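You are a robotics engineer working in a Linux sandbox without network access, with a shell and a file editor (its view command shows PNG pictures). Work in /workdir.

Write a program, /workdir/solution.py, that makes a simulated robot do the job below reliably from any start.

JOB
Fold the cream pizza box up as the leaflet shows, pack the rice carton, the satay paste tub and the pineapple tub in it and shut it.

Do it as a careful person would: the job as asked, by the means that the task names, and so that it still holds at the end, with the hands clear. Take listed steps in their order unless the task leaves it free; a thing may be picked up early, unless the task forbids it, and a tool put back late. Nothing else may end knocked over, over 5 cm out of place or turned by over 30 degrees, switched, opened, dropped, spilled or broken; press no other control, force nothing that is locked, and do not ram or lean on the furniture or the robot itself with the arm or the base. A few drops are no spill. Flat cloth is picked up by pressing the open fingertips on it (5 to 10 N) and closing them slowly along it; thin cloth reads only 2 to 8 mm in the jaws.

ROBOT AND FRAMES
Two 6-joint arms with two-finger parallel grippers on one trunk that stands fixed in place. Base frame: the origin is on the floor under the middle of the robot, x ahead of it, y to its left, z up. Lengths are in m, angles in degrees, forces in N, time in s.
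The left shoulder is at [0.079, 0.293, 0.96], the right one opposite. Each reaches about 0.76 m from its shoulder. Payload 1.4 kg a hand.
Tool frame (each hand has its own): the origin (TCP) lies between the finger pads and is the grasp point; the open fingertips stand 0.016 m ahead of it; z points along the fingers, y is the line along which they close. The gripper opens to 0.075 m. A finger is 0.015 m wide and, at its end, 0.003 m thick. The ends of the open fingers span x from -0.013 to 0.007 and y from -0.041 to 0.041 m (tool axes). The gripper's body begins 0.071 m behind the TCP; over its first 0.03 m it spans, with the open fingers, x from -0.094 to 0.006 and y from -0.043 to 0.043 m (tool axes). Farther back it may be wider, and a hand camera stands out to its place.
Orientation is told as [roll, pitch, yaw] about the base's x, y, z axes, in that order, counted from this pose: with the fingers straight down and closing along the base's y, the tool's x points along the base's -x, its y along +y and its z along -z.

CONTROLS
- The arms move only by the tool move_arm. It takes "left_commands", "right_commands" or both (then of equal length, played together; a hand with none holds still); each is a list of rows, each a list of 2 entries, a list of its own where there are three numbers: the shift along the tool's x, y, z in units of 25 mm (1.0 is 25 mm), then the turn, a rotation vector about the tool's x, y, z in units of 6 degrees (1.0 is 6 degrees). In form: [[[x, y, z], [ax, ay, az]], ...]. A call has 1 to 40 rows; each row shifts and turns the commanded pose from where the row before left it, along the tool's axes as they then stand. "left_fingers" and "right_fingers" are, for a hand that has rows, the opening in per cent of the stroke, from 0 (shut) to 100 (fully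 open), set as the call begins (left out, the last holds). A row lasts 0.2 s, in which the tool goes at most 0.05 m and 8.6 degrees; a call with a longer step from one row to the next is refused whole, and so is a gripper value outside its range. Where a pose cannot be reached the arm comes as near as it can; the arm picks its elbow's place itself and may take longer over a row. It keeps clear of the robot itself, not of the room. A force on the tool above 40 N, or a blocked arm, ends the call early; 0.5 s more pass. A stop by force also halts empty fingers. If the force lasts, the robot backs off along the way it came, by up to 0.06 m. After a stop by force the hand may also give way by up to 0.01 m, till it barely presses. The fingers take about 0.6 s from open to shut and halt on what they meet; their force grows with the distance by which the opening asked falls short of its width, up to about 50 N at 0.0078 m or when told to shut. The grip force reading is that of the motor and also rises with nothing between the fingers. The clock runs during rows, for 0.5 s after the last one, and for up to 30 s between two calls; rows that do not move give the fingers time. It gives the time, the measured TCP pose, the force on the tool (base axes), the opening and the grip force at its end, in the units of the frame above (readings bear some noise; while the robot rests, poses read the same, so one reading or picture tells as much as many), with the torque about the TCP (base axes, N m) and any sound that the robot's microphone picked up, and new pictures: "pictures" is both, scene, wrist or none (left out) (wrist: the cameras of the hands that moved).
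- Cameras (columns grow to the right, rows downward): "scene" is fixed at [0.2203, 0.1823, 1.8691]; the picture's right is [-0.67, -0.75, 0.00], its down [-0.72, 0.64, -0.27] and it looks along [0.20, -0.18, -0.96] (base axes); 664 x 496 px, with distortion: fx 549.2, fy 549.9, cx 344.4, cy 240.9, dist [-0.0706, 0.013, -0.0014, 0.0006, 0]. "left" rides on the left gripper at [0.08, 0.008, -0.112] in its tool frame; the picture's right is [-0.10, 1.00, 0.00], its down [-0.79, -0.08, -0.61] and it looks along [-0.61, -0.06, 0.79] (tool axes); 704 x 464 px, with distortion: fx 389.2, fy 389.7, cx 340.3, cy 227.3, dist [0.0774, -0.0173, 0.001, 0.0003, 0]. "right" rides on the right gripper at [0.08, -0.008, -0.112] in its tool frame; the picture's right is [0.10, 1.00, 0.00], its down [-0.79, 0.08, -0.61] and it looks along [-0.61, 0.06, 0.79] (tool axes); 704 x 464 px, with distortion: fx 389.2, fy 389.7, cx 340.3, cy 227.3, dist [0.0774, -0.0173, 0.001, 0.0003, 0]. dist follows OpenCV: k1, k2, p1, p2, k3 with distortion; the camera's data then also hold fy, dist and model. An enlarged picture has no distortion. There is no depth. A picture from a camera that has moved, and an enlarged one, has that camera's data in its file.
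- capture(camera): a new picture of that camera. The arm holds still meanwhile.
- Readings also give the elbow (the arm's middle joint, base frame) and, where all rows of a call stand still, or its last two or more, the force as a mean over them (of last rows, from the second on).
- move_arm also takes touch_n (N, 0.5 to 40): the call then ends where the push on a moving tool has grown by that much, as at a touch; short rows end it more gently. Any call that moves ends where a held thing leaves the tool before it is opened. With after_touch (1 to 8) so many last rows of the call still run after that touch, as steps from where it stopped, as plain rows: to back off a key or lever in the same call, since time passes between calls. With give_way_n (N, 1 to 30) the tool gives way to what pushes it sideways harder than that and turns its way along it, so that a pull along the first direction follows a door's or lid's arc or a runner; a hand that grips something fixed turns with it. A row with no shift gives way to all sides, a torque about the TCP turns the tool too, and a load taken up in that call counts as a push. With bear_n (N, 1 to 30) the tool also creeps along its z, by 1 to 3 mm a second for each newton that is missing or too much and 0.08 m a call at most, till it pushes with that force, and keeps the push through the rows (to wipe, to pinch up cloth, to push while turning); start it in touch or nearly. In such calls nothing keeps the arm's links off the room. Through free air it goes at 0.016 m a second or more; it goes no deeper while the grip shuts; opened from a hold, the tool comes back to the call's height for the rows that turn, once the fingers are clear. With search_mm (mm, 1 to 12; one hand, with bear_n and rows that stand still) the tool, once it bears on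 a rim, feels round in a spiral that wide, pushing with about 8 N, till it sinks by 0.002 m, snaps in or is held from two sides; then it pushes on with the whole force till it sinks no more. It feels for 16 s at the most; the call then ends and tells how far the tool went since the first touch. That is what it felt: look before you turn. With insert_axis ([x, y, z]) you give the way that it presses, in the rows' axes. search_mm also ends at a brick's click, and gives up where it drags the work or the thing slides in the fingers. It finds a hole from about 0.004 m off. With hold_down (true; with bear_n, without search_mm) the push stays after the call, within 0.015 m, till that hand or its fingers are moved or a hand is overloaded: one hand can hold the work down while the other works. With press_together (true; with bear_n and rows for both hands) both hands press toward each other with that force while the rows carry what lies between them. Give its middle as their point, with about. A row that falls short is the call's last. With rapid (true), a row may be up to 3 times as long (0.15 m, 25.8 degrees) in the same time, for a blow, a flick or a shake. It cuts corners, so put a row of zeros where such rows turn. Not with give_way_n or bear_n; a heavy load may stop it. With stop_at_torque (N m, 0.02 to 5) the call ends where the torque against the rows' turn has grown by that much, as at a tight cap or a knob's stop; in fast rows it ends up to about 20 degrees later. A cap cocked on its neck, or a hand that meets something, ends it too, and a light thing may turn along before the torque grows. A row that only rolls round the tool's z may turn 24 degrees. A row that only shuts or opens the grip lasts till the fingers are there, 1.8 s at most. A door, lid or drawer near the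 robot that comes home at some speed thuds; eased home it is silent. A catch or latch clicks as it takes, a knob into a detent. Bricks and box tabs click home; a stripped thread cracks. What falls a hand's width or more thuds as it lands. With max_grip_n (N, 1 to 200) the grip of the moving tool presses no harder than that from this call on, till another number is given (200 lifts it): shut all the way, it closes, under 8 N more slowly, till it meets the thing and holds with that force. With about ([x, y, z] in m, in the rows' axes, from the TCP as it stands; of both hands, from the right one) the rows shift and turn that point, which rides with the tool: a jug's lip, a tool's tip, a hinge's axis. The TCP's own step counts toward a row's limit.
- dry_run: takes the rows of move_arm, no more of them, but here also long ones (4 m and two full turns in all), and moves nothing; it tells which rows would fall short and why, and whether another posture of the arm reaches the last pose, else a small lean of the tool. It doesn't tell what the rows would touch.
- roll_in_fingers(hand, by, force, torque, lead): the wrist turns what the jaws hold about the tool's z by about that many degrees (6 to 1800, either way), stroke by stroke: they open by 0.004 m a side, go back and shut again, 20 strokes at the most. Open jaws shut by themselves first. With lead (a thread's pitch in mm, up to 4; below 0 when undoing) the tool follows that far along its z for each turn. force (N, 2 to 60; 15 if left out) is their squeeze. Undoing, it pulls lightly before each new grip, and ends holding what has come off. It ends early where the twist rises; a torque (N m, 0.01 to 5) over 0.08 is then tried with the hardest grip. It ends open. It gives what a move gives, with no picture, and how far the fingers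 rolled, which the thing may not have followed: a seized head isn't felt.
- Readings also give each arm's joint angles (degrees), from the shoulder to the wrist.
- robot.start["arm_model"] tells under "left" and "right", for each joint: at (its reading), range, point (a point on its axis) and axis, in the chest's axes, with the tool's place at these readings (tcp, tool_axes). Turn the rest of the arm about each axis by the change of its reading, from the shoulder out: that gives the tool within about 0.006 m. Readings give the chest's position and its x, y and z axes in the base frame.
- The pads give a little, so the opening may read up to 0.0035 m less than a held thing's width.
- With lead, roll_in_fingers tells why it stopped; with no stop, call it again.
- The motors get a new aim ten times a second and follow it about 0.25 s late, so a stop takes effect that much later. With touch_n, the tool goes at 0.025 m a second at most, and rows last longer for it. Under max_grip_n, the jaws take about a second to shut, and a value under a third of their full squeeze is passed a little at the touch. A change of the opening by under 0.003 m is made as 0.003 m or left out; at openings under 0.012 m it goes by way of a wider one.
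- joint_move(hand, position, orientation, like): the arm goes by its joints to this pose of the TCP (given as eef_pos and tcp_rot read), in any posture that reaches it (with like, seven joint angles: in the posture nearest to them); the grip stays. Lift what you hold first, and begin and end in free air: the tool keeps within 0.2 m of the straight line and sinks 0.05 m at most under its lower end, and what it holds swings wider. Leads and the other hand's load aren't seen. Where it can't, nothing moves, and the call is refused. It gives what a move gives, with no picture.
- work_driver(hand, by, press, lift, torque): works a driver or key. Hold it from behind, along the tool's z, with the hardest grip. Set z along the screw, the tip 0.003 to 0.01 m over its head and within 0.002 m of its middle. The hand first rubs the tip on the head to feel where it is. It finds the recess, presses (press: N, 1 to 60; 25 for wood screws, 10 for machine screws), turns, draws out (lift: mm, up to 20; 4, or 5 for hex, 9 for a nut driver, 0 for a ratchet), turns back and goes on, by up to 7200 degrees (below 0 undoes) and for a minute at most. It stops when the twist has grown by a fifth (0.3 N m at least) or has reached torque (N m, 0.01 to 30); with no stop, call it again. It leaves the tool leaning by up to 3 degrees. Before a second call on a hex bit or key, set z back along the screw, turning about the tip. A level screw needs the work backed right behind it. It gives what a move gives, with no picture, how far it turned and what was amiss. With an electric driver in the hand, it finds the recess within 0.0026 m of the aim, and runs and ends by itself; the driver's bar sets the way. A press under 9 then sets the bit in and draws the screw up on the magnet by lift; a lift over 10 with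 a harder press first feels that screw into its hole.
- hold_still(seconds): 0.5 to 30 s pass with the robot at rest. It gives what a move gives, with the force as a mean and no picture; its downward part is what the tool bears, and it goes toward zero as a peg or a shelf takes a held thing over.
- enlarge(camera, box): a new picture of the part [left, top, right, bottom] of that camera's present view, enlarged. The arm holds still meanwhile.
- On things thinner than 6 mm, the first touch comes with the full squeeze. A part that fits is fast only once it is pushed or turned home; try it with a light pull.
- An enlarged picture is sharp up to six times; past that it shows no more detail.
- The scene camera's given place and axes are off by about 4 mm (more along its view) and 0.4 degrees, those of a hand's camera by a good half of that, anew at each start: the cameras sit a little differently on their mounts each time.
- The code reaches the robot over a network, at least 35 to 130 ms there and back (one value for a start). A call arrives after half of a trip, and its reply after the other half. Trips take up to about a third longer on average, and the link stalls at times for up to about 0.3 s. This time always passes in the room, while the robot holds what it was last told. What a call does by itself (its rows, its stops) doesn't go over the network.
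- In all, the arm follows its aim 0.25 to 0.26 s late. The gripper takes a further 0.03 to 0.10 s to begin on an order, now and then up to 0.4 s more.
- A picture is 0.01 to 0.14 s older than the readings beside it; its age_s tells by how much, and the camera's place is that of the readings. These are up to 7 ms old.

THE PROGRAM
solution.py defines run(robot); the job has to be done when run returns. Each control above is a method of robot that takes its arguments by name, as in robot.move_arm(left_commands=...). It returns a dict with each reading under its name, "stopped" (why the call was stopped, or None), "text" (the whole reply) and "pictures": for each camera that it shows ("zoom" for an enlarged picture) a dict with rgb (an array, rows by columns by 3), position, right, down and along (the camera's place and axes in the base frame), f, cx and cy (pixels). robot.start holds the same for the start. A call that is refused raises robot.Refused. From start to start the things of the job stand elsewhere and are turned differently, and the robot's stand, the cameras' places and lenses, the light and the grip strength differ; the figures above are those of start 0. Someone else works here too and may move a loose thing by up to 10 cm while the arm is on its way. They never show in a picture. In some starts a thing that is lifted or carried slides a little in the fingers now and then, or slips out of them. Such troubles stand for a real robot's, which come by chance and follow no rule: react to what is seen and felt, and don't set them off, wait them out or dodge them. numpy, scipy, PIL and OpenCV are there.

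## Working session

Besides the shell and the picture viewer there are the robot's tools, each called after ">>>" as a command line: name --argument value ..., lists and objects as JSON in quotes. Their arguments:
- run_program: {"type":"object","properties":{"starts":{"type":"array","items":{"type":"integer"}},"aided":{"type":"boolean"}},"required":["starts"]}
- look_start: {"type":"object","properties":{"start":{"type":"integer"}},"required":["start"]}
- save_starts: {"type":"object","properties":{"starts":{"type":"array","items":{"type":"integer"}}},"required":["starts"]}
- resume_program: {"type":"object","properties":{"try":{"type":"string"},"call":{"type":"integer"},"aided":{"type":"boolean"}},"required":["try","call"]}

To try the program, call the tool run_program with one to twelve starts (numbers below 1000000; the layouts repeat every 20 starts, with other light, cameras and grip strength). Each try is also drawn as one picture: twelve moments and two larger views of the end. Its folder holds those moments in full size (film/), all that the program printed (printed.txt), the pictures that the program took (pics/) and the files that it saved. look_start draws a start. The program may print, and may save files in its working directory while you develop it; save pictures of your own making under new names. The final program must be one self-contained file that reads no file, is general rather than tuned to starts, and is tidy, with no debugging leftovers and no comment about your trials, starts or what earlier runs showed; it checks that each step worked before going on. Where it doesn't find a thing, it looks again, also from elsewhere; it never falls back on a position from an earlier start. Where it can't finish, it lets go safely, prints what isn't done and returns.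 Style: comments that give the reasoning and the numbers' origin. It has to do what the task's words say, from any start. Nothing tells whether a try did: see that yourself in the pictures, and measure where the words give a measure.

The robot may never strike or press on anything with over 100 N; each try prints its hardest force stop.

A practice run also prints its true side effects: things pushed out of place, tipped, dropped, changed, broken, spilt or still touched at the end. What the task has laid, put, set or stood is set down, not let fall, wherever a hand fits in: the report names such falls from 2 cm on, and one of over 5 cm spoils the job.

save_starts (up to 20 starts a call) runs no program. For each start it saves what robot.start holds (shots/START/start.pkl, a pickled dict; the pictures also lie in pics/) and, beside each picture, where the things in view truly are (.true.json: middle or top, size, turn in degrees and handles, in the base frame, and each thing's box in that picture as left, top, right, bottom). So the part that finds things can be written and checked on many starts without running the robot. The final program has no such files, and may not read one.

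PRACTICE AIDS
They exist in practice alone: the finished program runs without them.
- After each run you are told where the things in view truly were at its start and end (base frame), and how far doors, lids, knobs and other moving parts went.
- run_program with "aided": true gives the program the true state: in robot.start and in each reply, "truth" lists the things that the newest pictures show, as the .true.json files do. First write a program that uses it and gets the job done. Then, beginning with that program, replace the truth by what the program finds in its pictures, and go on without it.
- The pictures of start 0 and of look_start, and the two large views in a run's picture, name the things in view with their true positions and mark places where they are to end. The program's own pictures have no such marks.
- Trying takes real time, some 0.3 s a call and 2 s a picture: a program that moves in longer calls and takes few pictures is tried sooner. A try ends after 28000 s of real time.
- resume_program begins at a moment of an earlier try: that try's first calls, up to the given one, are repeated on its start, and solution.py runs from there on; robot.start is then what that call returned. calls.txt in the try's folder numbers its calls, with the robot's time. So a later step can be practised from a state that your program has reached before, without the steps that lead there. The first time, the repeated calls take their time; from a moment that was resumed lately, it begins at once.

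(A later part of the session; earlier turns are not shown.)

```bash
cd /workdir; cat dev/lg; for s in 19 9 6 3 2; do echo "--- $s"; grep -v "^    \|^  File" runs/089_start$s/log.txt | tail -7 | cut -c1-260; done
```

```text
#!/usr/bin/env python3
# lg RUN [from call] : compact log (only changed angles)
import sys,glob,re
for d in sorted(glob.glob(f'/workdir/runs/{sys.argv[1]}*')):
    print('=====',d.split('/')[-1]); last={}; line=''; c0=int(sys.argv[2]) if len(sys.argv)>2 else 0; c=0
    for l in open(d+'/log.txt'):
        l=l.rstrip(); m=re.match(r'\[(\d+) (\d+)\]\s*(.*)',l)
        if m: c=int(m.group(1))
        if not m:
            if c>=c0 and '^^' not in l and 'File' in l or 'Error' in l or 'GiveUp' in l or 'Setback' in l or 'NoWay' in l: print('   ',l.strip()[:150])
            continue
        if m.group(3).startswith('. '): continue
        b=re.sub(r'\s+',' ',m.group(3)).replace('[ ','[').replace(' ]',']')
        t=re.match(r'true \[([^\]]*)\](.*?)(\| .*)?$',b)
        if t:
            p=[float(x) for x in t.group(1).split()]; now={k:int(v) for k,v in re.findall(r'(s[-+]|fe[-+]|be[-+]|w[-+]|fl|[FTIBL])(-?\d+)',t.group(2))}
            b=f'-> {p[0]*1000:.0f},{p[1]*1000:.0f},{p[2]:.0f}'+(f',{p[3]:.0f}' if p[3] else '')+' '+' '.join(f'{k}{now.get(k,0)}' for k in {**last,**now} if abs(now.get(k,0)-last.get(k,0))>=3)+' '+re.sub(r' cpu.*','',t.group(3) or '')
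            last={k:(now.get(k,0) if abs(now.get(k,0)-last.get(k,0))>=3 else last.get(k,0)) for k in {**last,**now}}
            if c>=c0: print(' ',b.strip(),end='')
        elif c>=c0 and not b.startswith('STAGE'): print(f'\n[{c} {m.group(2)}]',re.sub(r' mem \d+$','',b).replace('hand out of reach, approached as far as the arm can','short').replace('; the commanded pose is now the measured one','')[:200],end='')
    print()
--- 19
[0 0] STAGE get_bearings
[36 63] calibrated 14 blank [ 0.368  0.215 -8.257  0.   ] true [ 0.381  0.211 -9.     0.   ]
[44 91] Traceback (most recent call last):
<run_path>.GiveUp: finding the board

[44 91] END real 116 cpu 25 mem 350 true [ 0.368  0.215 -8.257  0.   ] 
--- 9
[0 0] STAGE get_bearings
[35 59] calibrated 14 blank [  0.303   0.176 -17.742   0.   ] true [  0.286   0.176 -17.      0.   ]
[43 92] Traceback (most recent call last):
<run_path>.GiveUp: finding the board

[43 92] END real 114 cpu 24 mem 354 true [  0.303   0.176 -17.742   0.   ] 
--- 6
[0 0] STAGE get_bearings
[36 86]    ~ get_bearings/calibrate/calibrate/tour/visit/go/play None ["right hand out of reach, approached as far as the arm can: row 31 (row 31: the arm would meet the robot's body; short by 0.011 m and 7.0 degrees)"]
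[38 88]    ~ get_bearings/calibrate/calibrate/tour/visit/go/play None ["right hand out of reach, approached as far as the arm can: row 1 (row 1: the arm would meet the robot's body; short by 0.012 m and 7.0 degrees)"]
[38 88] G=true_frame(),self.box.frame
<run_path>.Setback: an arm fell short of its way

[38 88] END real 93 cpu 22 mem 249 true [ 0.266  0.206 28.093  0.   ] 
--- 3
[0 0] STAGE get_bearings
[35 58] calibrated 14 blank [ 0.437  0.184 -1.548  0.   ] true [ 0.443  0.187 -1.     0.   ]
[43 84] Traceback (most recent call last):
<run_path>.GiveUp: finding the board

[43 84] END real 107 cpu 24 mem 354 true [ 0.437  0.184 -1.548  0.   ] 
--- 2
[0 0] STAGE get_bearings
[36 62] calibrated 14 blank [ 0.282  0.045 -2.966 -0.   ] true [ 0.286  0.045 -3.     0.   ]
[44 91] Traceback (most recent call last):
<run_path>.GiveUp: finding the board

[44 91] END real 113 cpu 27 mem 369 true [ 0.282  0.045 -2.966  0.   ] 
```

```bash
cd /workdir; wc -l src/*.py; ls runs | tail -15; cat dev/hook.py
```

```text
   297 src/a_base.py
   147 src/b_box.py
   201 src/c_arm.py
   203 src/d_cam.py
    83 src/e_cal.py
   182 src/f_room.py
   105 src/g_route.py
   249 src/h_bench.py
   156 src/i_ways.py
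   267 src/j_tray.py
   130 src/k_place.py
   258 src/l_lid.py
   222 src/m_pack.py
    97 src/n_run.py
  2597 total
082_start0
083_start0
084_start0
085_start0
086_start0
087_start0
088_start0
089_start11
089_start13
089_start18
089_start19
089_start2
089_start3
089_start6
089_start9


# ================================================================ development hook
import pickle,builtins,time,inspect,traceback,io,zlib,base64,resource
TRUTH_NAME={'side-':'left side','side+':'right side','front':'front wall','top':'wall top','inner':'inner wall','back':'back wall','lid':'lid','flap':'lid flap',
 'front ear-':'left front ear','front ear+':'right front ear','back ear-':'left back ear','back ear+':'right back ear','wing-':'left lid wing','wing+':'right lid wing'}
SHORT={'side-':'s-','side+':'s+','front':'F','top':'T','inner':'I','back':'B','lid':'L','flap':'fl','front ear-':'fe-','front ear+':'fe+','back ear-':'be-','back ear+':'be+','wing-':'w-','wing+':'w+'}
np.set_printoptions(precision=3,suppress=True,linewidth=220)
def log(*a):
    with open('log.txt','a') as f: builtins.print(f'[{H.calls} {H.t:.0f}]',*a,file=f)
def print(*a): builtins.print(*a); log('!!',*a)
def where(): return '/'.join(f.function for f in inspect.stack(0)[::-1] if f.filename==inspect.currentframe().f_code.co_filename and f.function not in ('<lambda>','insist','bend_to','_play','move','run','_run','where','call','g','do_job','<listcomp>'))
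class Hook:
    def __init__(s): s.calls=0; s.t=0; s.T={}; s.stamp={}; s.gauge=(np.eye(3),np.zeros(3)); s.stage=0; s.nviews=0; s.jump={}
    def note(s,r):
        s.t=r.get('t',s.t); t=r.get('truth')
        if t:
            for x in (t['things'] if isinstance(t,dict) else t): s.T[x['name']]=x; s.stamp[x['name']]=s.calls
H=Hook()
class Proxy:
    def __init__(s,robot): s._r=robot; s.start=robot.start; s.Refused=robot.Refused; H.note(robot.start)
    def __getattr__(s,name):
        f=getattr(s._r,name)
        def call(**k):
            H.calls+=1
            r=f(**k); H.note(r)
            odd=[l for l in r.get('text','').splitlines() if l.startswith('heard') or 'short by' in l or 'out of reach' in l]
            if r.get('stopped') or odd: log('   ~',where(),r.get('stopped'),[o[:150] for o in odd])
            return r
        return call
def true_frame():
    b=H.T.get('cream pizza box')
    if not b: return None
    c,yaw,tilt=A(b['centre']),b['yaw'],b['tilt']
    P={n:A(H.T['cream pizza box '+TRUTH_NAME[n]]['pivot']) for n in ('side-','side+','front','back') if H.stamp.get('cream pizza box '+TRUTH_NAME[n],-9)>=H.stamp['cream pizza box']-0}
    if len(P)==4:
        u,v=P['side+']-P['side-'],P['back']-P['front']; y2=np.degrees(np.arctan2(u[1]-v[0],u[0]+v[1])); yaw+=np.clip((y2-yaw+180)%360-180,-.5,.5)
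        tilt=np.degrees(np.arcsin(v[2]/norm(v))) if abs(v[2])>.0011 else 0
    F=Frame(0,0,yaw,tilt); return Frame(*(c-F.at(0,0,1.5))[:2],yaw,tilt)
def gauged(F):
    R,o=H.gauge; return Frame(*(R@A([*F.place[:2],0])+o)[:2],F.place[2]+np.degrees(np.arctan2(R[1,0],R[0,0])),F.place[3])
def true_box():
    F=true_frame()
    return F and Box(gauged(F),{n:H.T.get('cream pizza box '+t,{}).get('now',0) for n,t in TRUTH_NAME.items()})
def true_item(name):
    t=H.T.get(name); return t and gauged(Frame(*t['centre'][:2],t['yaw']))
def show(box): return f"{box.frame.place} "+' '.join(f'{SHORT[n]}{box[n]:.0f}' for n in CREASES if abs(box[n])>=1.5)
def plain(box): return box and (box.frame.place,dict(box.angles))
def record(d):
    with open('rec.pkl','ab') as f: pickle.dump(d,f)
_take=Bench.take
def take(self,arm=None,of=None):
    v=_take(self,arm,of); v.call=H.calls; c=v.camera
    record(dict(kind='view',call=H.calls,name=arm.name if arm else 'scene' if of is None else 'zoom',lens={k:x for k,x in c.picture.items() if k!='rgb'},position=c.position,R=c.R,open=zlib.compress(np.packbits(v.open).tobytes()),tint=v.tint,tag=where(),box=plain(self.box),truth=plain(true_box()),q=v.shot.q,
        items={i.name:(true_item(i.name).place,H.T[i.name]['foot_top_z'],H.T[i.name]['tilt'],H.stamp[i.name]) for i in self.room.items if i.name in H.T}))
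    return v
Bench.take=take
_play=Rig._play
def play(self,poses,options):
    first={a.name:a.command for a in self.arms}; tag=where()
    try: return _play(self,poses,options)
    finally:
        call=H.calls; film=None
        if FILM and not tag.endswith('/go') and 'settle' not in tag and (FILM==1 or any(w in tag for w in FILM.split(','))):
            self.robot.capture(camera='scene'); film=plain(true_box()); B=true_box()
            log('     .',tag.split('/')[-1],*[f'{a.name[0]} aim {B.frame.local(a.aim.point).round()} now {B.frame.local(a.now().point).round()} F {(a.read("ft_force")@B.frame.R).round()}' for a in poses],show(B))
        record(dict(kind='move',call=call,tag=tag,first=first,poses={a.name:w for a,w in poses.items()},options=options,text=self.reply['text'] if 'short' in self.reply['text'] or self.reply['stopped'] else '',film=film,
            arms={a.name:dict(aim=a.aim.point,force=a.aim.force,now=a.now().point,q=a.joints(),ft=a.read('ft_force'),gap=a.read('finger_gap'),trim=a.trim) for a in self.arms}))
Rig._play=play
_cal=Bench.calibrate
def calibrate(self,count,rough):
    views=_cal(self,count,rough); F,G=true_frame(),self.box.frame
    if F:
        R=turn(UP,G.place[2]-F.place[2]); H.gauge=R,G.origin-R@F.origin
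    log('calibrated',len(self.sightings),'blank',G.place,'true',F and F.place); record(dict(kind='cal',call=H.calls,errors=[self.left.errors,self.right.errors,self.scene_errors],gauge=H.gauge,box=plain(self.box)))
    return views
Bench.calibrate=calibrate
_room=Bench.find_room
def find_room(self,views):
    _room(self,views); r=self.room; log('room edge',r.edge.place,'leaflet',r.leaflet.place,'board',r.board.place,[i.frame and i.frame.place for i in r.items],'true',[true_item(i.name) and true_item(i.name).place for i in r.items])
Bench.find_room=find_room
_spot=Bench.spot
def spot(self,item,view,*a):
    ok=_spot(self,item,view,*a); t=true_item(item.name); log('  spot',item.name,ok,item.frame and item.frame.place,'true',t and t.place,H.T.get(item.name,{}).get('foot_top_z'),H.T.get(item.name,{}).get('tilt'))
    if CHEAT and t: item.frame=t; return True
    return ok
Bench.spot=spot
_track=Bench.track
def track(self,views,box,doubts):
    T=true_box(); record(dict(kind='track',call=H.calls,views=[v.call for v in views],box=plain(box),doubts=doubts,truth=plain(T),tag=where(),held=bool(self.grip),stamp={n:H.stamp.get('cream pizza box '+t,-1) for n,t in TRUTH_NAME.items()}))
    if CHEAT: log('  true',show(T)); return T
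    t0=time.process_time(); got=_track(self,views,box,doubts)
    if T:
        d=got.frame.place-T.frame.place
        log('  true',show(T),f'| err {d[0]*1000:.1f} {d[1]*1000:.1f} {d[2]:.1f} {d[3]:.1f}',' '.join(f'{SHORT[n]}{got[n]-T[n]:+.0f}' for n in CREASES if abs(got[n]-T[n])>=3),f'cpu {time.process_time()-t0:.1f}')
    else: log('  seen',show(got))
    return got
Bench.track=track
_confirm=Bench.confirm
def confirm(self,arm):
    n=H.calls; before=self.box
    try: _confirm(self,arm)
    finally:
        T=true_box(); d=T and norm(T.frame.at(block((-80,80),(-80,80),(0,)))-before.frame.at(block((-80,80),(-80,80),(0,)))).max()
        record(dict(kind='confirm',call=H.calls,views=list(range(n+1,H.calls+1)),box=plain(before),truth=plain(T),tag=where()))
        if T and d>.004: log('  confirm: truly off by',round(d*1000))
    if CHEAT and T and d>.006: raise Setback('the box has been moved')
Bench.confirm=confirm
_find=Bench.find
def find(self,item):
    log('  find',item.name)
    if not CHEAT: return _find(self,item)
    self.take(); item.frame=true_item(item.name); item.foot=H.T[item.name]['foot_top_z'][0]
Bench.find=find
class Pk(pickle.Pickler):
    def persistent_id(s,o):
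        if isinstance(o,type) and globals().get(o.__name__) is o: return ('c',o.__name__)
        if isinstance(o,Proxy): return ('robot',)
        if isinstance(o,np.ndarray) and o.ndim==3 and o.dtype==np.uint8: return ('rgb',o.shape)
class Un(pickle.Unpickler):
    def persistent_load(s,i): return globals()[i[1]] if i[0]=='c' else s.robot if i[0]=='robot' else np.broadcast_to(np.uint8(0),i[1])
def save(bench):
    f=io.BytesIO(); Pk(f).dump((bench,H.__dict__)); record(dict(kind='state',call=H.calls,data=zlib.compress(f.getvalue())))
def timed(name):
    f=globals()[name]
    def g(bench,*a,**k):
        if name not in ('slide','carry','back_off','take_tray','let_go'): save(bench)
        return f(bench,*a,**k)
    globals()[name]=g
for nm in 'slide tip_blank raise_side fold_ear rock_tray curl_front lock_front raise_lid fold_wing fold_flap carry fetch pack shut back_off take_tray let_go'.split(): timed(nm)
def run(robot):
    robot=Proxy(robot); t0=time.time()
    if STATE:
        u=Un(io.BytesIO(zlib.decompress(base64.b64decode(STATE)))); u.robot=robot; bench,h=u.load(); H.__dict__.update(h); bench.rig.reply=robot.start; bench.__dict__.setdefault('guesses',[])
    else: bench=Bench(robot)
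    try:
        for H.stage in range(H.stage,min(len(STAGES),UNTIL)):
            save(bench); log('STAGE',STAGES[H.stage].__name__); STAGES[H.stage](bench)
    except Exception:
        log(traceback.format_exc()[-1500:])
    log('END real',round(time.time()-t0),'cpu',round(time.process_time()),'mem',resource.getrusage(0).ru_maxrss//1000,'true',true_box() and show(true_box()))
```

```bash
cd /workdir; cat src/f_room.py
```

```text
# ---------------------------------------------------------------------------------------------------- the room

class Chart:
    """A square of the table as cells seen from above, for finding things that may be anywhere in it."""

    def __init__(self, middle, half, cell):
        self.cell, self.middle, offsets = cell, A(middle[:2]), np.arange(-half, half + 1e-6, cell)
        self.xy = self.middle + np.stack(np.meshgrid(offsets, offsets, indexing='ij'), -1)

    def read(self, view, image, height):
        return view.read(image, view.camera.project(np.dstack([self.xy, np.full(self.xy.shape[:2], height)])))

    def fused(self, views, image_of, height):
        """The mean over the views that see each cell; nil where none does."""
        total = sum(self.read(view, image_of(view) * view.open, height) for view in views)
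        return total / np.maximum(sum(self.read(view, view.open, height) for view in views), 0.5)

    def patch(self, shapes, grow=0.0):
        """Mask of these convex outlines (m, about its middle), or of a ring of this width round them."""
        size = int((max(abs(shape[:, :2]).max() for shape in shapes) + grow) / self.cell) + 2
        inside = np.zeros((2 * size + 1,) * 2, np.uint8)
        for shape in shapes:
            corners = ((shape[:, 1::-1] / self.cell + size) * 16).round().astype(np.int32)
            cv2.fillConvexPoly(inside, cv2.convexHull(corners), 1, shift=4)
        return (inside == 0) & (cv2.distanceTransform(1 - inside, cv2.DIST_L2, 3) <= grow / self.cell) if grow else inside

    def mean(self, signal, shapes, ring=0.0):
        """For each cell, the signal's mean under the shapes (or the ring round them) when they are put there."""
        patch = self.patch(shapes, ring).astype(np.float32)
        return cv2.filter2D(signal, -1, patch / patch.sum(), borderType=cv2.BORDER_CONSTANT)

    def within(self, distance):
        return norm(self.xy - self.middle) < distance

    def best(self, score_at, yaws, allowed):
        """The best score in the maps that score_at gives for each yaw, and its place, to a fraction of a cell."""
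        allowed = np.pad(allowed[1:-1, 1:-1], 1)
        score, yaw = max(((score_at(yaw), yaw) for yaw in yaws), key=lambda tried: tried[0][allowed].max())
        i, j = np.unravel_index(np.where(allowed, score, -9).argmax(), score.shape)
        shift = [np.clip((c - a) / (2 * max(2 * b - a - c, 1e-6)), -0.5, 0.5)
                 for a, b, c in (score[i - 1:i + 2, j], score[i, j - 1:j + 2])]
        return float(score[i, j]), Frame(*self.xy[i, j] + self.cell * A(shift), yaw)


def strip(x, y, yaw):
    return block(x, y, (0,)) @ turn(UP, yaw).T


def seek_box(views, box, swing, within):
    """Finds the box, folded as it is, within this distance and turn of where it was. Returns it and a score to 1."""
    chart, level = Chart(box.frame.place, min(within + 0.36, 0.7), 0.004), TABLE + CARD / 1000
    signals = [chart.read(view, 1.0 * view.card - view.table, level) for view in views]

    def score_at(yaw):
        solids, total = box.put(box.frame.moved(dyaw=yaw)).solids(), 0
        for view, signal in zip(views, signals):
            eye = view.camera.position
            shadows = [(eye + (s - eye) * col((eye[2] - level) / np.maximum(eye[2] - s[:, 2], (eye[2] - level) / 2)))
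                       [:, :2] - chart.middle for s in solids]
            total = total + chart.mean(signal, shadows) - chart.mean(signal, shadows, 0.025)
        return total / (2 * len(views))

    score, found = chart.best(score_at, np.arange(-swing, swing + 1, 3), chart.within(within))
    return box.put(Frame(*found.place + [0, 0, *box.frame.place[2:]])), score


def blank_in(view, box):
    """The flat blank, moved by up to a centimetre so that it fits this view."""
    return refine([view], box, {}, (0.01, 0.01, 3, 0), (0, 0), (8, 5, 3, 2), shades=False)[0]


class Item:
    """A thing to pack. It is found by the white label on its top, and told from the others by the hue round it."""

    def __init__(self, name, size, label, rim, spot):
        self.name, self.size, self.label, self.rim, self.spot = name, A(size), label, A(rim), spot
        self.round = size[0] == size[1]
        self.frame, self.foot, self.packed = None, TABLE + BOARD_SIZE[2], False

    def spot_in(self, box):
        """Its frame and the height of its foot once it is packed."""
        return Frame(*box.frame.at(*self.spot, 0)[:2], box.frame.place[2]), TABLE + CARD / 1000

    def outline(self, frame, foot, levels):
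        """Points round it, were it standing there; the levels run from 0 at its foot to 2 at its top."""
        ring = heading(np.arange(0, 360, 45))[:, :2] if self.round else block((-1, 0, 1), (-1, 1), (0,))[:, :2]
        return frame.at(500 * self.size * A([(x, y, z) for x, y in ring for z in levels])) + UP * (foot - TABLE)

    def seek(self, view, near, within, foot):
        """Its place in one view, were it standing at the height foot, and a score up to 1."""
        chart, top = Chart(near, within + 0.07, 0.002), foot + self.size[2]
        blue, seen = chart.read(view, view.light + view.hue[..., 1], top), chart.read(view, view.open, top)
        hue = chart.read(view, view.hue, top)

        def score_at(yaw):
            label = [self.label @ turn(UP, yaw).T]
            contrast = chart.mean(blue, label) - chart.mean(blue, label, 0.005)
            off_hue = np.maximum(norm(chart.mean(hue, label) - LABEL_HUE) - 0.1, 0) * 4 + \
                np.maximum(norm(chart.mean(hue, label, 0.005) - self.rim) - 0.25, 0) * 3
            return np.tanh(contrast / 0.7) - off_hue - 2 * np.maximum(0.95 - chart.mean(seen, label, 0.005), 0)

        allowed = chart.within(within)
        score, frame = chart.best(score_at, [0] if self.round else np.arange(0, 180, 6), allowed)
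        return (score, frame) if self.round else chart.best(score_at, frame.place[2] + np.arange(-4, 5), allowed)


# Sizes (m) and hues as the pictures show them. The spots (box frame, mm) leave 16 mm or more between the things.
BOARD_SIZE, LEAFLET_SIZE, LEAFLET_LEAN = A([0.15, 0.25, 0.009]), A([0.193, 0.42, 0.265]), 20
TUB_LABEL = heading(np.arange(0, 360, 15)) * 0.0185
ITEMS = [('rice carton', (0.11, 0.05, 0.03), block((-0.047, 0.047), (-0.018, 0.018), (0,)), (-0.1, -0.25), (0, 38)),
         ('satay paste tub', (0.052, 0.052, 0.033), TUB_LABEL, (0.48, -0.05), (-34, -30)),
         ('pineapple tub', (0.052, 0.052, 0.033), TUB_LABEL, (0.4, -0.85), (34, -30))]


def block_gap(points, frame, size, foot=TABLE):
    """Distance of points from an upright block."""
    beyond = abs(frame.local(points) / 1000 - UP * (foot - TABLE + size[2] / 2)) - size / 2
    return norm(np.maximum(beyond, 0)) + np.minimum(beyond.max(-1), 0)


class Room:
    """What lies round the box. Edge and leaflet are frames whose x points away from the robot."""

    def __init__(self):
        self.edge = self.board = None
        self.leaflet = Frame(0.46, 0, 0)        # till it is seen, the arms keep to the near part of their reach
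        self.items = [Item(*item) for item in ITEMS]

    def survey(self, views, blank):
        """Finds the table's near edge, the leaflet's foot and the board; returns what is still missing."""
        chart = Chart((0.5, 0.05), 0.6, 0.004)
        table = np.max([chart.read(view, view.table & view.open, TABLE) for view in views], 0)
        paper = chart.fused(views, lambda view: 1.0 - view.like(BOARD_HUE, 0.11) - 2.0 * view.table, TABLE)
        flat = blank.frame.local(np.dstack([chart.xy, np.full(table.shape, TABLE)]))
        paper[np.max([panel.depth(flat) for panel in PANELS.values()], 0) > -6] = -0.5
        wood = chart.fused(views, lambda view: 1.0 * view.like(BOARD_HUE, 0.11) - view.table, TABLE + BOARD_SIZE[2])

        def edge(yaw):
            return chart.mean(table, [strip((0, 0.04), (-0.35, 0.35), yaw)]) - \
                3 * chart.mean(table, [strip((-0.06, -0.004), (-0.35, 0.35), yaw)])

        def leaflet(yaw):       # paper behind the line, table in front of it and at both its ends
            half = LEAFLET_SIZE[1] / 2
            ends = [strip((0, 0.03), (s * (half + 0.02), s * (half + 0.05)), yaw) for s in (-1, 1)]
            return 0.5 * chart.mean(paper, [strip((0.002, 0.04), (-half, half), yaw)]) - \
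                0.3 * chart.mean(paper, [strip((-0.03, -0.002), (-half, half), yaw)]) - 0.2 * chart.mean(paper, ends)

        def board(yaw):
            outline = [strip(*np.outer(BOARD_SIZE[:2], (-0.5, 0.5)), yaw)]
            return (chart.mean(wood, outline) - chart.mean(wood, outline, 0.015)) / 2

        missing, ahead = [], chart.xy[..., 0]       # the wall behind the table is beyond reach, and is left out
        for name, score_at, yaws, allowed, least in (
                ('edge', edge, np.arange(-3, 4), ahead < 0.45, 0.2),
                ('leaflet', leaflet, np.arange(-24, 25, 1.5), (ahead > 0.4) & (ahead < 0.85), 0.55),
                ('board', board, np.arange(0, 180, 3), chart.within(0.55), 0.55)):
            score, frame = chart.best(score_at, yaws, allowed)
            if score > least:
                setattr(self, name, frame)
            else:
                missing.append(name)
        return missing

    def gap(self, points, but=None):
        """Distance of points from the leaflet (taken as endless sideways), the board and the things but one."""
        x, _, z = np.moveaxis(self.leaflet.local(points) / 1000, -1, 0)
        gaps = [np.maximum(z * sind(LEAFLET_LEAN) - x * cosd(LEAFLET_LEAN), z - LEAFLET_SIZE[2])]
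        gaps += [block_gap(points, self.board, BOARD_SIZE)] if self.board else []
        gaps += [block_gap(points, item.frame, item.size, item.foot) for item in self.items
                 if item.frame and item is not but and not item.packed]
        return np.min(gaps, 0)

    def box_gap(self, box):
        """Least distance of the box from all that, and from the trunk's plate."""
        points = box.cloud()
        return min(self.gap(points).min(), block_gap(points, Frame(0, 0, 0), A([0.33, 0.9, 0.07]), 0.8).min())

    def inside(self, points):
        """How far points lie inside the table's edge."""
        return self.edge.local(points)[..., 0] / 1000
```

```bash
cd /workdir; cat src/h_bench.py
```

```text
# ------------------------------------------------------------------------------------------ moving and looking

class Bench:
    """The robot with all that it knows: the room, the box and its own errors."""

    def __init__(self, robot):
        self.rig, self.room, self.box = Rig(robot), Room(), None
        self.left, self.right = self.arms = self.rig.arms
        self.rng = np.random.default_rng(0)
        self.scene, self.scene_errors = Camera.told(robot.start['pictures']['scene']), np.zeros(6)
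        self.rests = {arm: rest_aim(arm.side, self.scene.position) for arm in self.arms}
        self.tints, self.sightings, self.guesses = {}, [], []
        self.grip = self.held_at = self.carrier = None      # how and where the tray is held; the arm with a thing in it
        self.mounts = {arm: carried(Camera.told(robot.start['pictures'][arm.name]), arm.read_pose(),
                                    (np.zeros(3), np.eye(3))) for arm in self.arms}
        self.fingers = {arm: mount.cover(hand_solids(np.zeros(3), np.eye(3), STROKE), 10)
                        for arm, mount in self.mounts.items()}

    def card(self):
        """Where card stands up, or may do so as far as is known."""
        return np.vstack([NO_LOAD] + [box.raised() for box in [self.box] + self.guesses if box])

    def go(self, arm, aim, opening, load=NO_LOAD):
        """Takes an arm through the air to an aim, and checks that it has arrived. A fast arm cuts corners, so the
        pieces close to the card are straight and slow."""
        arm.trim = np.zeros(6)
        space = Space(arm, self.room, self.card(), opening, load)
        start, end = (None if len(load) else space.standoff(*at) for at in
                      ((arm.now(), arm.read('finger_gap')), (aim, opening)))
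        if start:
            arm.move(start, step=0.02)
        for last_try in (False, True):
            if not arm.in_step:
                arm.get_in_step()
            over = end or aim
            corners = self.route(arm, ik(arm.side, over.p, over.R)[0], opening, load)
            try:
                arm.move(*paced(arm.side, corners)[:-1], over, opening=None if len(load) else opening, step=0.049)
                now = arm.now()
                if norm(now.p - over.p) < 0.02 and norm(turned(now.R, over.R)) < 5:
                    break
                arm.in_step = False
                raise Setback(f'the {arm.name} arm has not arrived')
            except Setback:
                if last_try or self.rig.reply['stopped']:
                    raise
        if end:
            arm.move(aim, step=0.02)

    def make_room(self, way):
        """Sends the other arm to rest if it is idle and near any posture of this way."""
        other = way.arm.other
        if not other.busy and arms_gap(way.bodies[:, :, None], other.bodies()).min() < ROOMY:
            with self.staying(way.arm):
                self.rest(other)

    def approach(self, way):
        self.make_room(way)
        self.go(way.arm, way.hover, way.opening)

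    def route(self, arm, goal, opening, load):
        """A clear way for an arm; the other one, if idle and in the way, is sent to rest."""
        for last_try in (arm.other.busy, True):
            space = Space(arm, self.room, self.card(), opening, load)
            if last_try or arms_gap(Posture(arm.side, goal).capsules(opening), space.other).min() > ROOMY:
                corners = space.route(np.clip(arm.joints(), Q_MIN, Q_MAX), goal, self.rng)
                if corners is not None:
                    return corners
            if last_try:
                raise Setback(f'no clear way for the {arm.name} arm')
            with self.staying(arm):
                self.rest(arm.other)

    def rest(self, arm):
        self.go(arm, self.rests[arm], STROKE)

    @staticmethod
    @contextmanager
    def staying(arm):
        was, arm.busy = arm.busy, True
        try:
            yield
        finally:
            arm.busy = was

    def take(self, arm=None, of=None):
        """A picture from an arm's camera, or from the scene camera, enlarged to the points of."""
        name, robot = arm.name if arm else 'scene', self.rig.robot
        if of is None:
            picture = robot.capture(camera=name)['pictures'][name]
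        else:
            pixels, size = self.scene.nudged(self.scene_errors).project(of), self.scene.size
            half = size * min(((np.ptp(pixels, axis=0) + 40) / size).max(), 1) / 2
            middle = np.clip((pixels.min(0) + pixels.max(0)) / 2, half, size - half)
            part = np.r_[middle - half, middle + half].astype(int).tolist()
            picture = robot.enlarge(camera=name, box=part)['pictures']['zoom']
        shot, solids = Shot(picture, arm), [TRUNK]
        for each in self.arms:
            posture, gap = Posture(each.side, each.joints()), each.read('finger_gap')
            solids += hand_solids(posture.p, posture.R, gap, 1 if each is arm else len(PALM))
            solids += [(ends[:, None] + radius * block(*[(-1, 1)] * 3)).reshape(-1, 3) for ends, radius, link in
                       zip(posture.capsules(gap), CAPSULE_RADIUS, CAPSULE_LINK) if link != 3 and each is not arm]
        view = View(shot.camera(arm.errors if arm else self.scene_errors), solids, self.tints.get(name))
        view.shot, self.tints[name] = shot, view.tint
        return view

    def viewpoints(self, arm, points, reach=(0.2, 0.4), height=0.0):
        """Clear postures from which the arm's camera sees the points; how well (to 1); where the camera then is."""
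        a, b, c, d, e, f = self.rng.random((6, 2500))
        mount, steep = self.mounts[arm], col(35 + 53 * a)
        sight = heading(360 * b) * cosd(steep) - UP * sind(steep)
        eye = points.mean(0) - sight * col(np.interp(c, (0, 1), reach))
        # The fingers hide the picture's lower part, so the middle of the points is put above that of the picture.
        R = axes(sight, heading(360 * d)) @ turn(np.c_[-22 * e, 30 * f - 15, 0 * e]) @ mount.R.T
        p = eye - R @ mount.position
        q, margin = ik(arm.side, p, R)
        keep = (margin > 8) & (p[:, 2] > TABLE + height) & (R[:, 2, 2] < -0.3)
        p, R, q, eye = p[keep], R[keep], q[keep], eye[keep]
        keep = Space(arm, self.room, self.card(), STROKE).measure(q)[0].min(1) > ROOMY + 0.005
        p, R, q, eye = p[keep], R[keep], q[keep], eye[keep]
        points = points[::len(points) // 60 + 1]
        pixels, rays = mount.project((points - p[:, None]) @ R), points - eye[:, None]
        column, row = np.moveaxis(np.clip(pixels.astype(int), 0, mount.size - 1), -1, 0)
        seen = mount.sees(pixels, 15) & ~self.fingers[arm][row, column] & (unit(rays)[..., 2] < -0.4)
        if self.box:
            seen &= ~self.box.hides(eye[:, None], points + 0 * rays)
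        return q, (seen * np.minimum(0.28 / norm(rays), 1)).mean(1), eye

    def visit(self, arm, q):
        posture = Posture(arm.side, q)
        self.go(arm, Aim(posture.p, posture.R), STROKE)
        return self.take(arm)

    def glance(self, arm, points, unlike=(), **options):
        """A picture of the points from a good place close by, not in the scene camera's way nor like these views."""
        q, worth, eye = self.viewpoints(arm, points, **options)
        if not len(q):
            return self.take(arm)
        middle, arm_beads = points.mean(0), beads(Posture(arm.side, q).capsules(STROKE))
        in_the_way = segment_gap(arm_beads, arm_beads, middle, self.scene.position).min(1)
        worth = worth - 0.008 * (abs(q - arm.joints()) / PACE).max(1) - 1.5 * np.maximum(0.14 - in_the_way, 0)
        for view in unlike:
            worth -= 0.5 * np.maximum(1 - norm(unit(eye - middle) - unit(view.camera.position - middle)) / 0.7, 0)
        return self.visit(arm, q[worth.argmax()])

    def tour(self, arm, points, count):
        """Pictures of the points from postures as unlike each other as may be."""
        q, worth, _ = self.viewpoints(arm, points, (0.22, 0.5), 0.11)
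        good = np.argsort(-worth)[:max(30, (worth > 0.6 * worth.max(initial=0)).sum())]
        chosen = list(good[:1])
        while 0 < len(chosen) < count:
            unlike = norm((q[good, None] - q[chosen]) / [30, 30, 30, 30, 25, 70]).min(1)
            chosen.append(good[np.argmax(unlike * worth[good])])
        views = []
        while chosen:
            chosen.sort(key=lambda k: -(abs(q[k] - arm.joints()) / PACE).max())
            views.append(self.visit(arm, q[chosen.pop()]))
        return views

    def find_blank(self):
        """Searches the table for the flat blank: with the scene camera, and with the hands' if that leaves doubt."""
        for arm in sorted(self.arms, key=lambda arm: -arm.side * arm.command[0][1]):
            self.rest(arm)
        views = [self.take()]
        for arm in (self.left, self.right, self.left, None):
            box, score = seek_box(views, Box(WORKPLACE), 180, 0.45)
            if score > 0.6 or not arm:      # a blank in full view scores 0.8, other light things under 0.5
                break
            area = WORKPLACE.at(block((-100, 0, 100), 80 + 120 * arm.side + A([-120, 0, 120]), (0,)))
            views.append(self.glance(arm, area, views[1:], reach=(0.35, 0.5), height=0.15))
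        self.box = blank_in(views[0], box)

    def calibrate(self, count, rough):
        """Both arms tour the flat blank; the errors are then fitted to these and all earlier sightings of it."""
        rim = np.vstack([self.box.at(name, flat[~crease]) for name, (flat, _, crease) in EDGES.items()])
        for arm in self.arms:
            self.rest(arm)
        views = [self.take(of=rim)]
        for arm in self.arms:
            views += self.tour(arm, rim, count)
            self.rest(arm)
        views.append(self.take(of=rim))
        before, after = (blank_in(view, seek_box([view], self.box, 21, 0.12)[0]) for view in (views[0], views[-1]))
        if norm(before.cloud() - after.cloud()).max() > 0.005:
            raise Setback('the blank was moved while it was being measured')
        for first in (rough, False):
            found = [(view.shot, self.box.frame, sight_blank(view, self.box, first)) for view in views]
            found = [(shot, frame, *sight) for shot, frame, sight in found if sight]
            if min(sum(sighting[0].arm is arm for sighting in found) for arm in self.arms) < count / 2:
                raise Setback('the hands do not see the blank where it was thought to be')
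            errors, frames = fit_errors(self.rig, self.sightings + found)
            self.box = Box(frames[-1])
            for view in views:
                view.camera = view.shot.camera(errors[view.shot.arm])
        self.left.errors, self.right.errors, self.scene_errors = errors[self.left], errors[self.right], errors[None]
        self.sightings += found
        return views

    def find_room(self, views):
        for attempt in range(4):
            missing = self.room.survey(views, self.box)
            if attempt and not missing:
                break
            board = self.room.board or Frame(0.42, -0.2, 0)
            views.append(self.glance(self.right, board.at(block((-70, 0, 70), (-120, -60, 0, 60, 120), (30,))), views[-1:]))
        else:
            raise GiveUp('finding the ' + ' and '.join(missing))
        for item in self.room.items:
            item.frame = self.room.board
            if not any(self.spot(item, view, 0.2) for view in views[::-1][:3]):
                item.frame = None

    def spot(self, item, view, within):
        score, frame = item.seek(view, item.frame.origin, within, item.foot)
        if score > 0.5:
            item.frame = frame
        return score > 0.5

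    def find(self, item):
        raise GiveUp('finding the ' + item.name)

    def confirm(self, arm):
        views = [self.take(arm), self.take(of=self.box.cloud())]

    def views_of(self, box, names):
        """Pictures of the named panels: two from the hands that are free, and the scene camera's."""
        points = np.vstack([box.at(name, EDGES[name][0]) for name in names])
        free, views = [arm for arm in self.arms if not arm.busy], []
        free.sort(key=lambda arm: -arm.now().point[2])
        for arm in (free * 2)[:2]:
            views.append(self.glance(arm, points, views))
        return views + [self.take(of=box.cloud())]

    def look(self, *doubts):
        low, self.box, high = (self.box.bent({name: values[k] for doubt in doubts for name, values in doubt.items()})
                               for k in range(3))
        self.guesses = [low, high]
        named = [name for doubt in doubts for name in doubt]
        names = list(dict.fromkeys([m for name in named for m in family(name)] * 1 + ['side-', 'side+', 'front', 'back']))
        self.box = self.track(self.views_of(self.box, names if named else CREASES), self.box, doubts)
        self.guesses = []

    def track(self, views, box, doubts):
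        return box

    def look_afresh(self):
        self.look()
```

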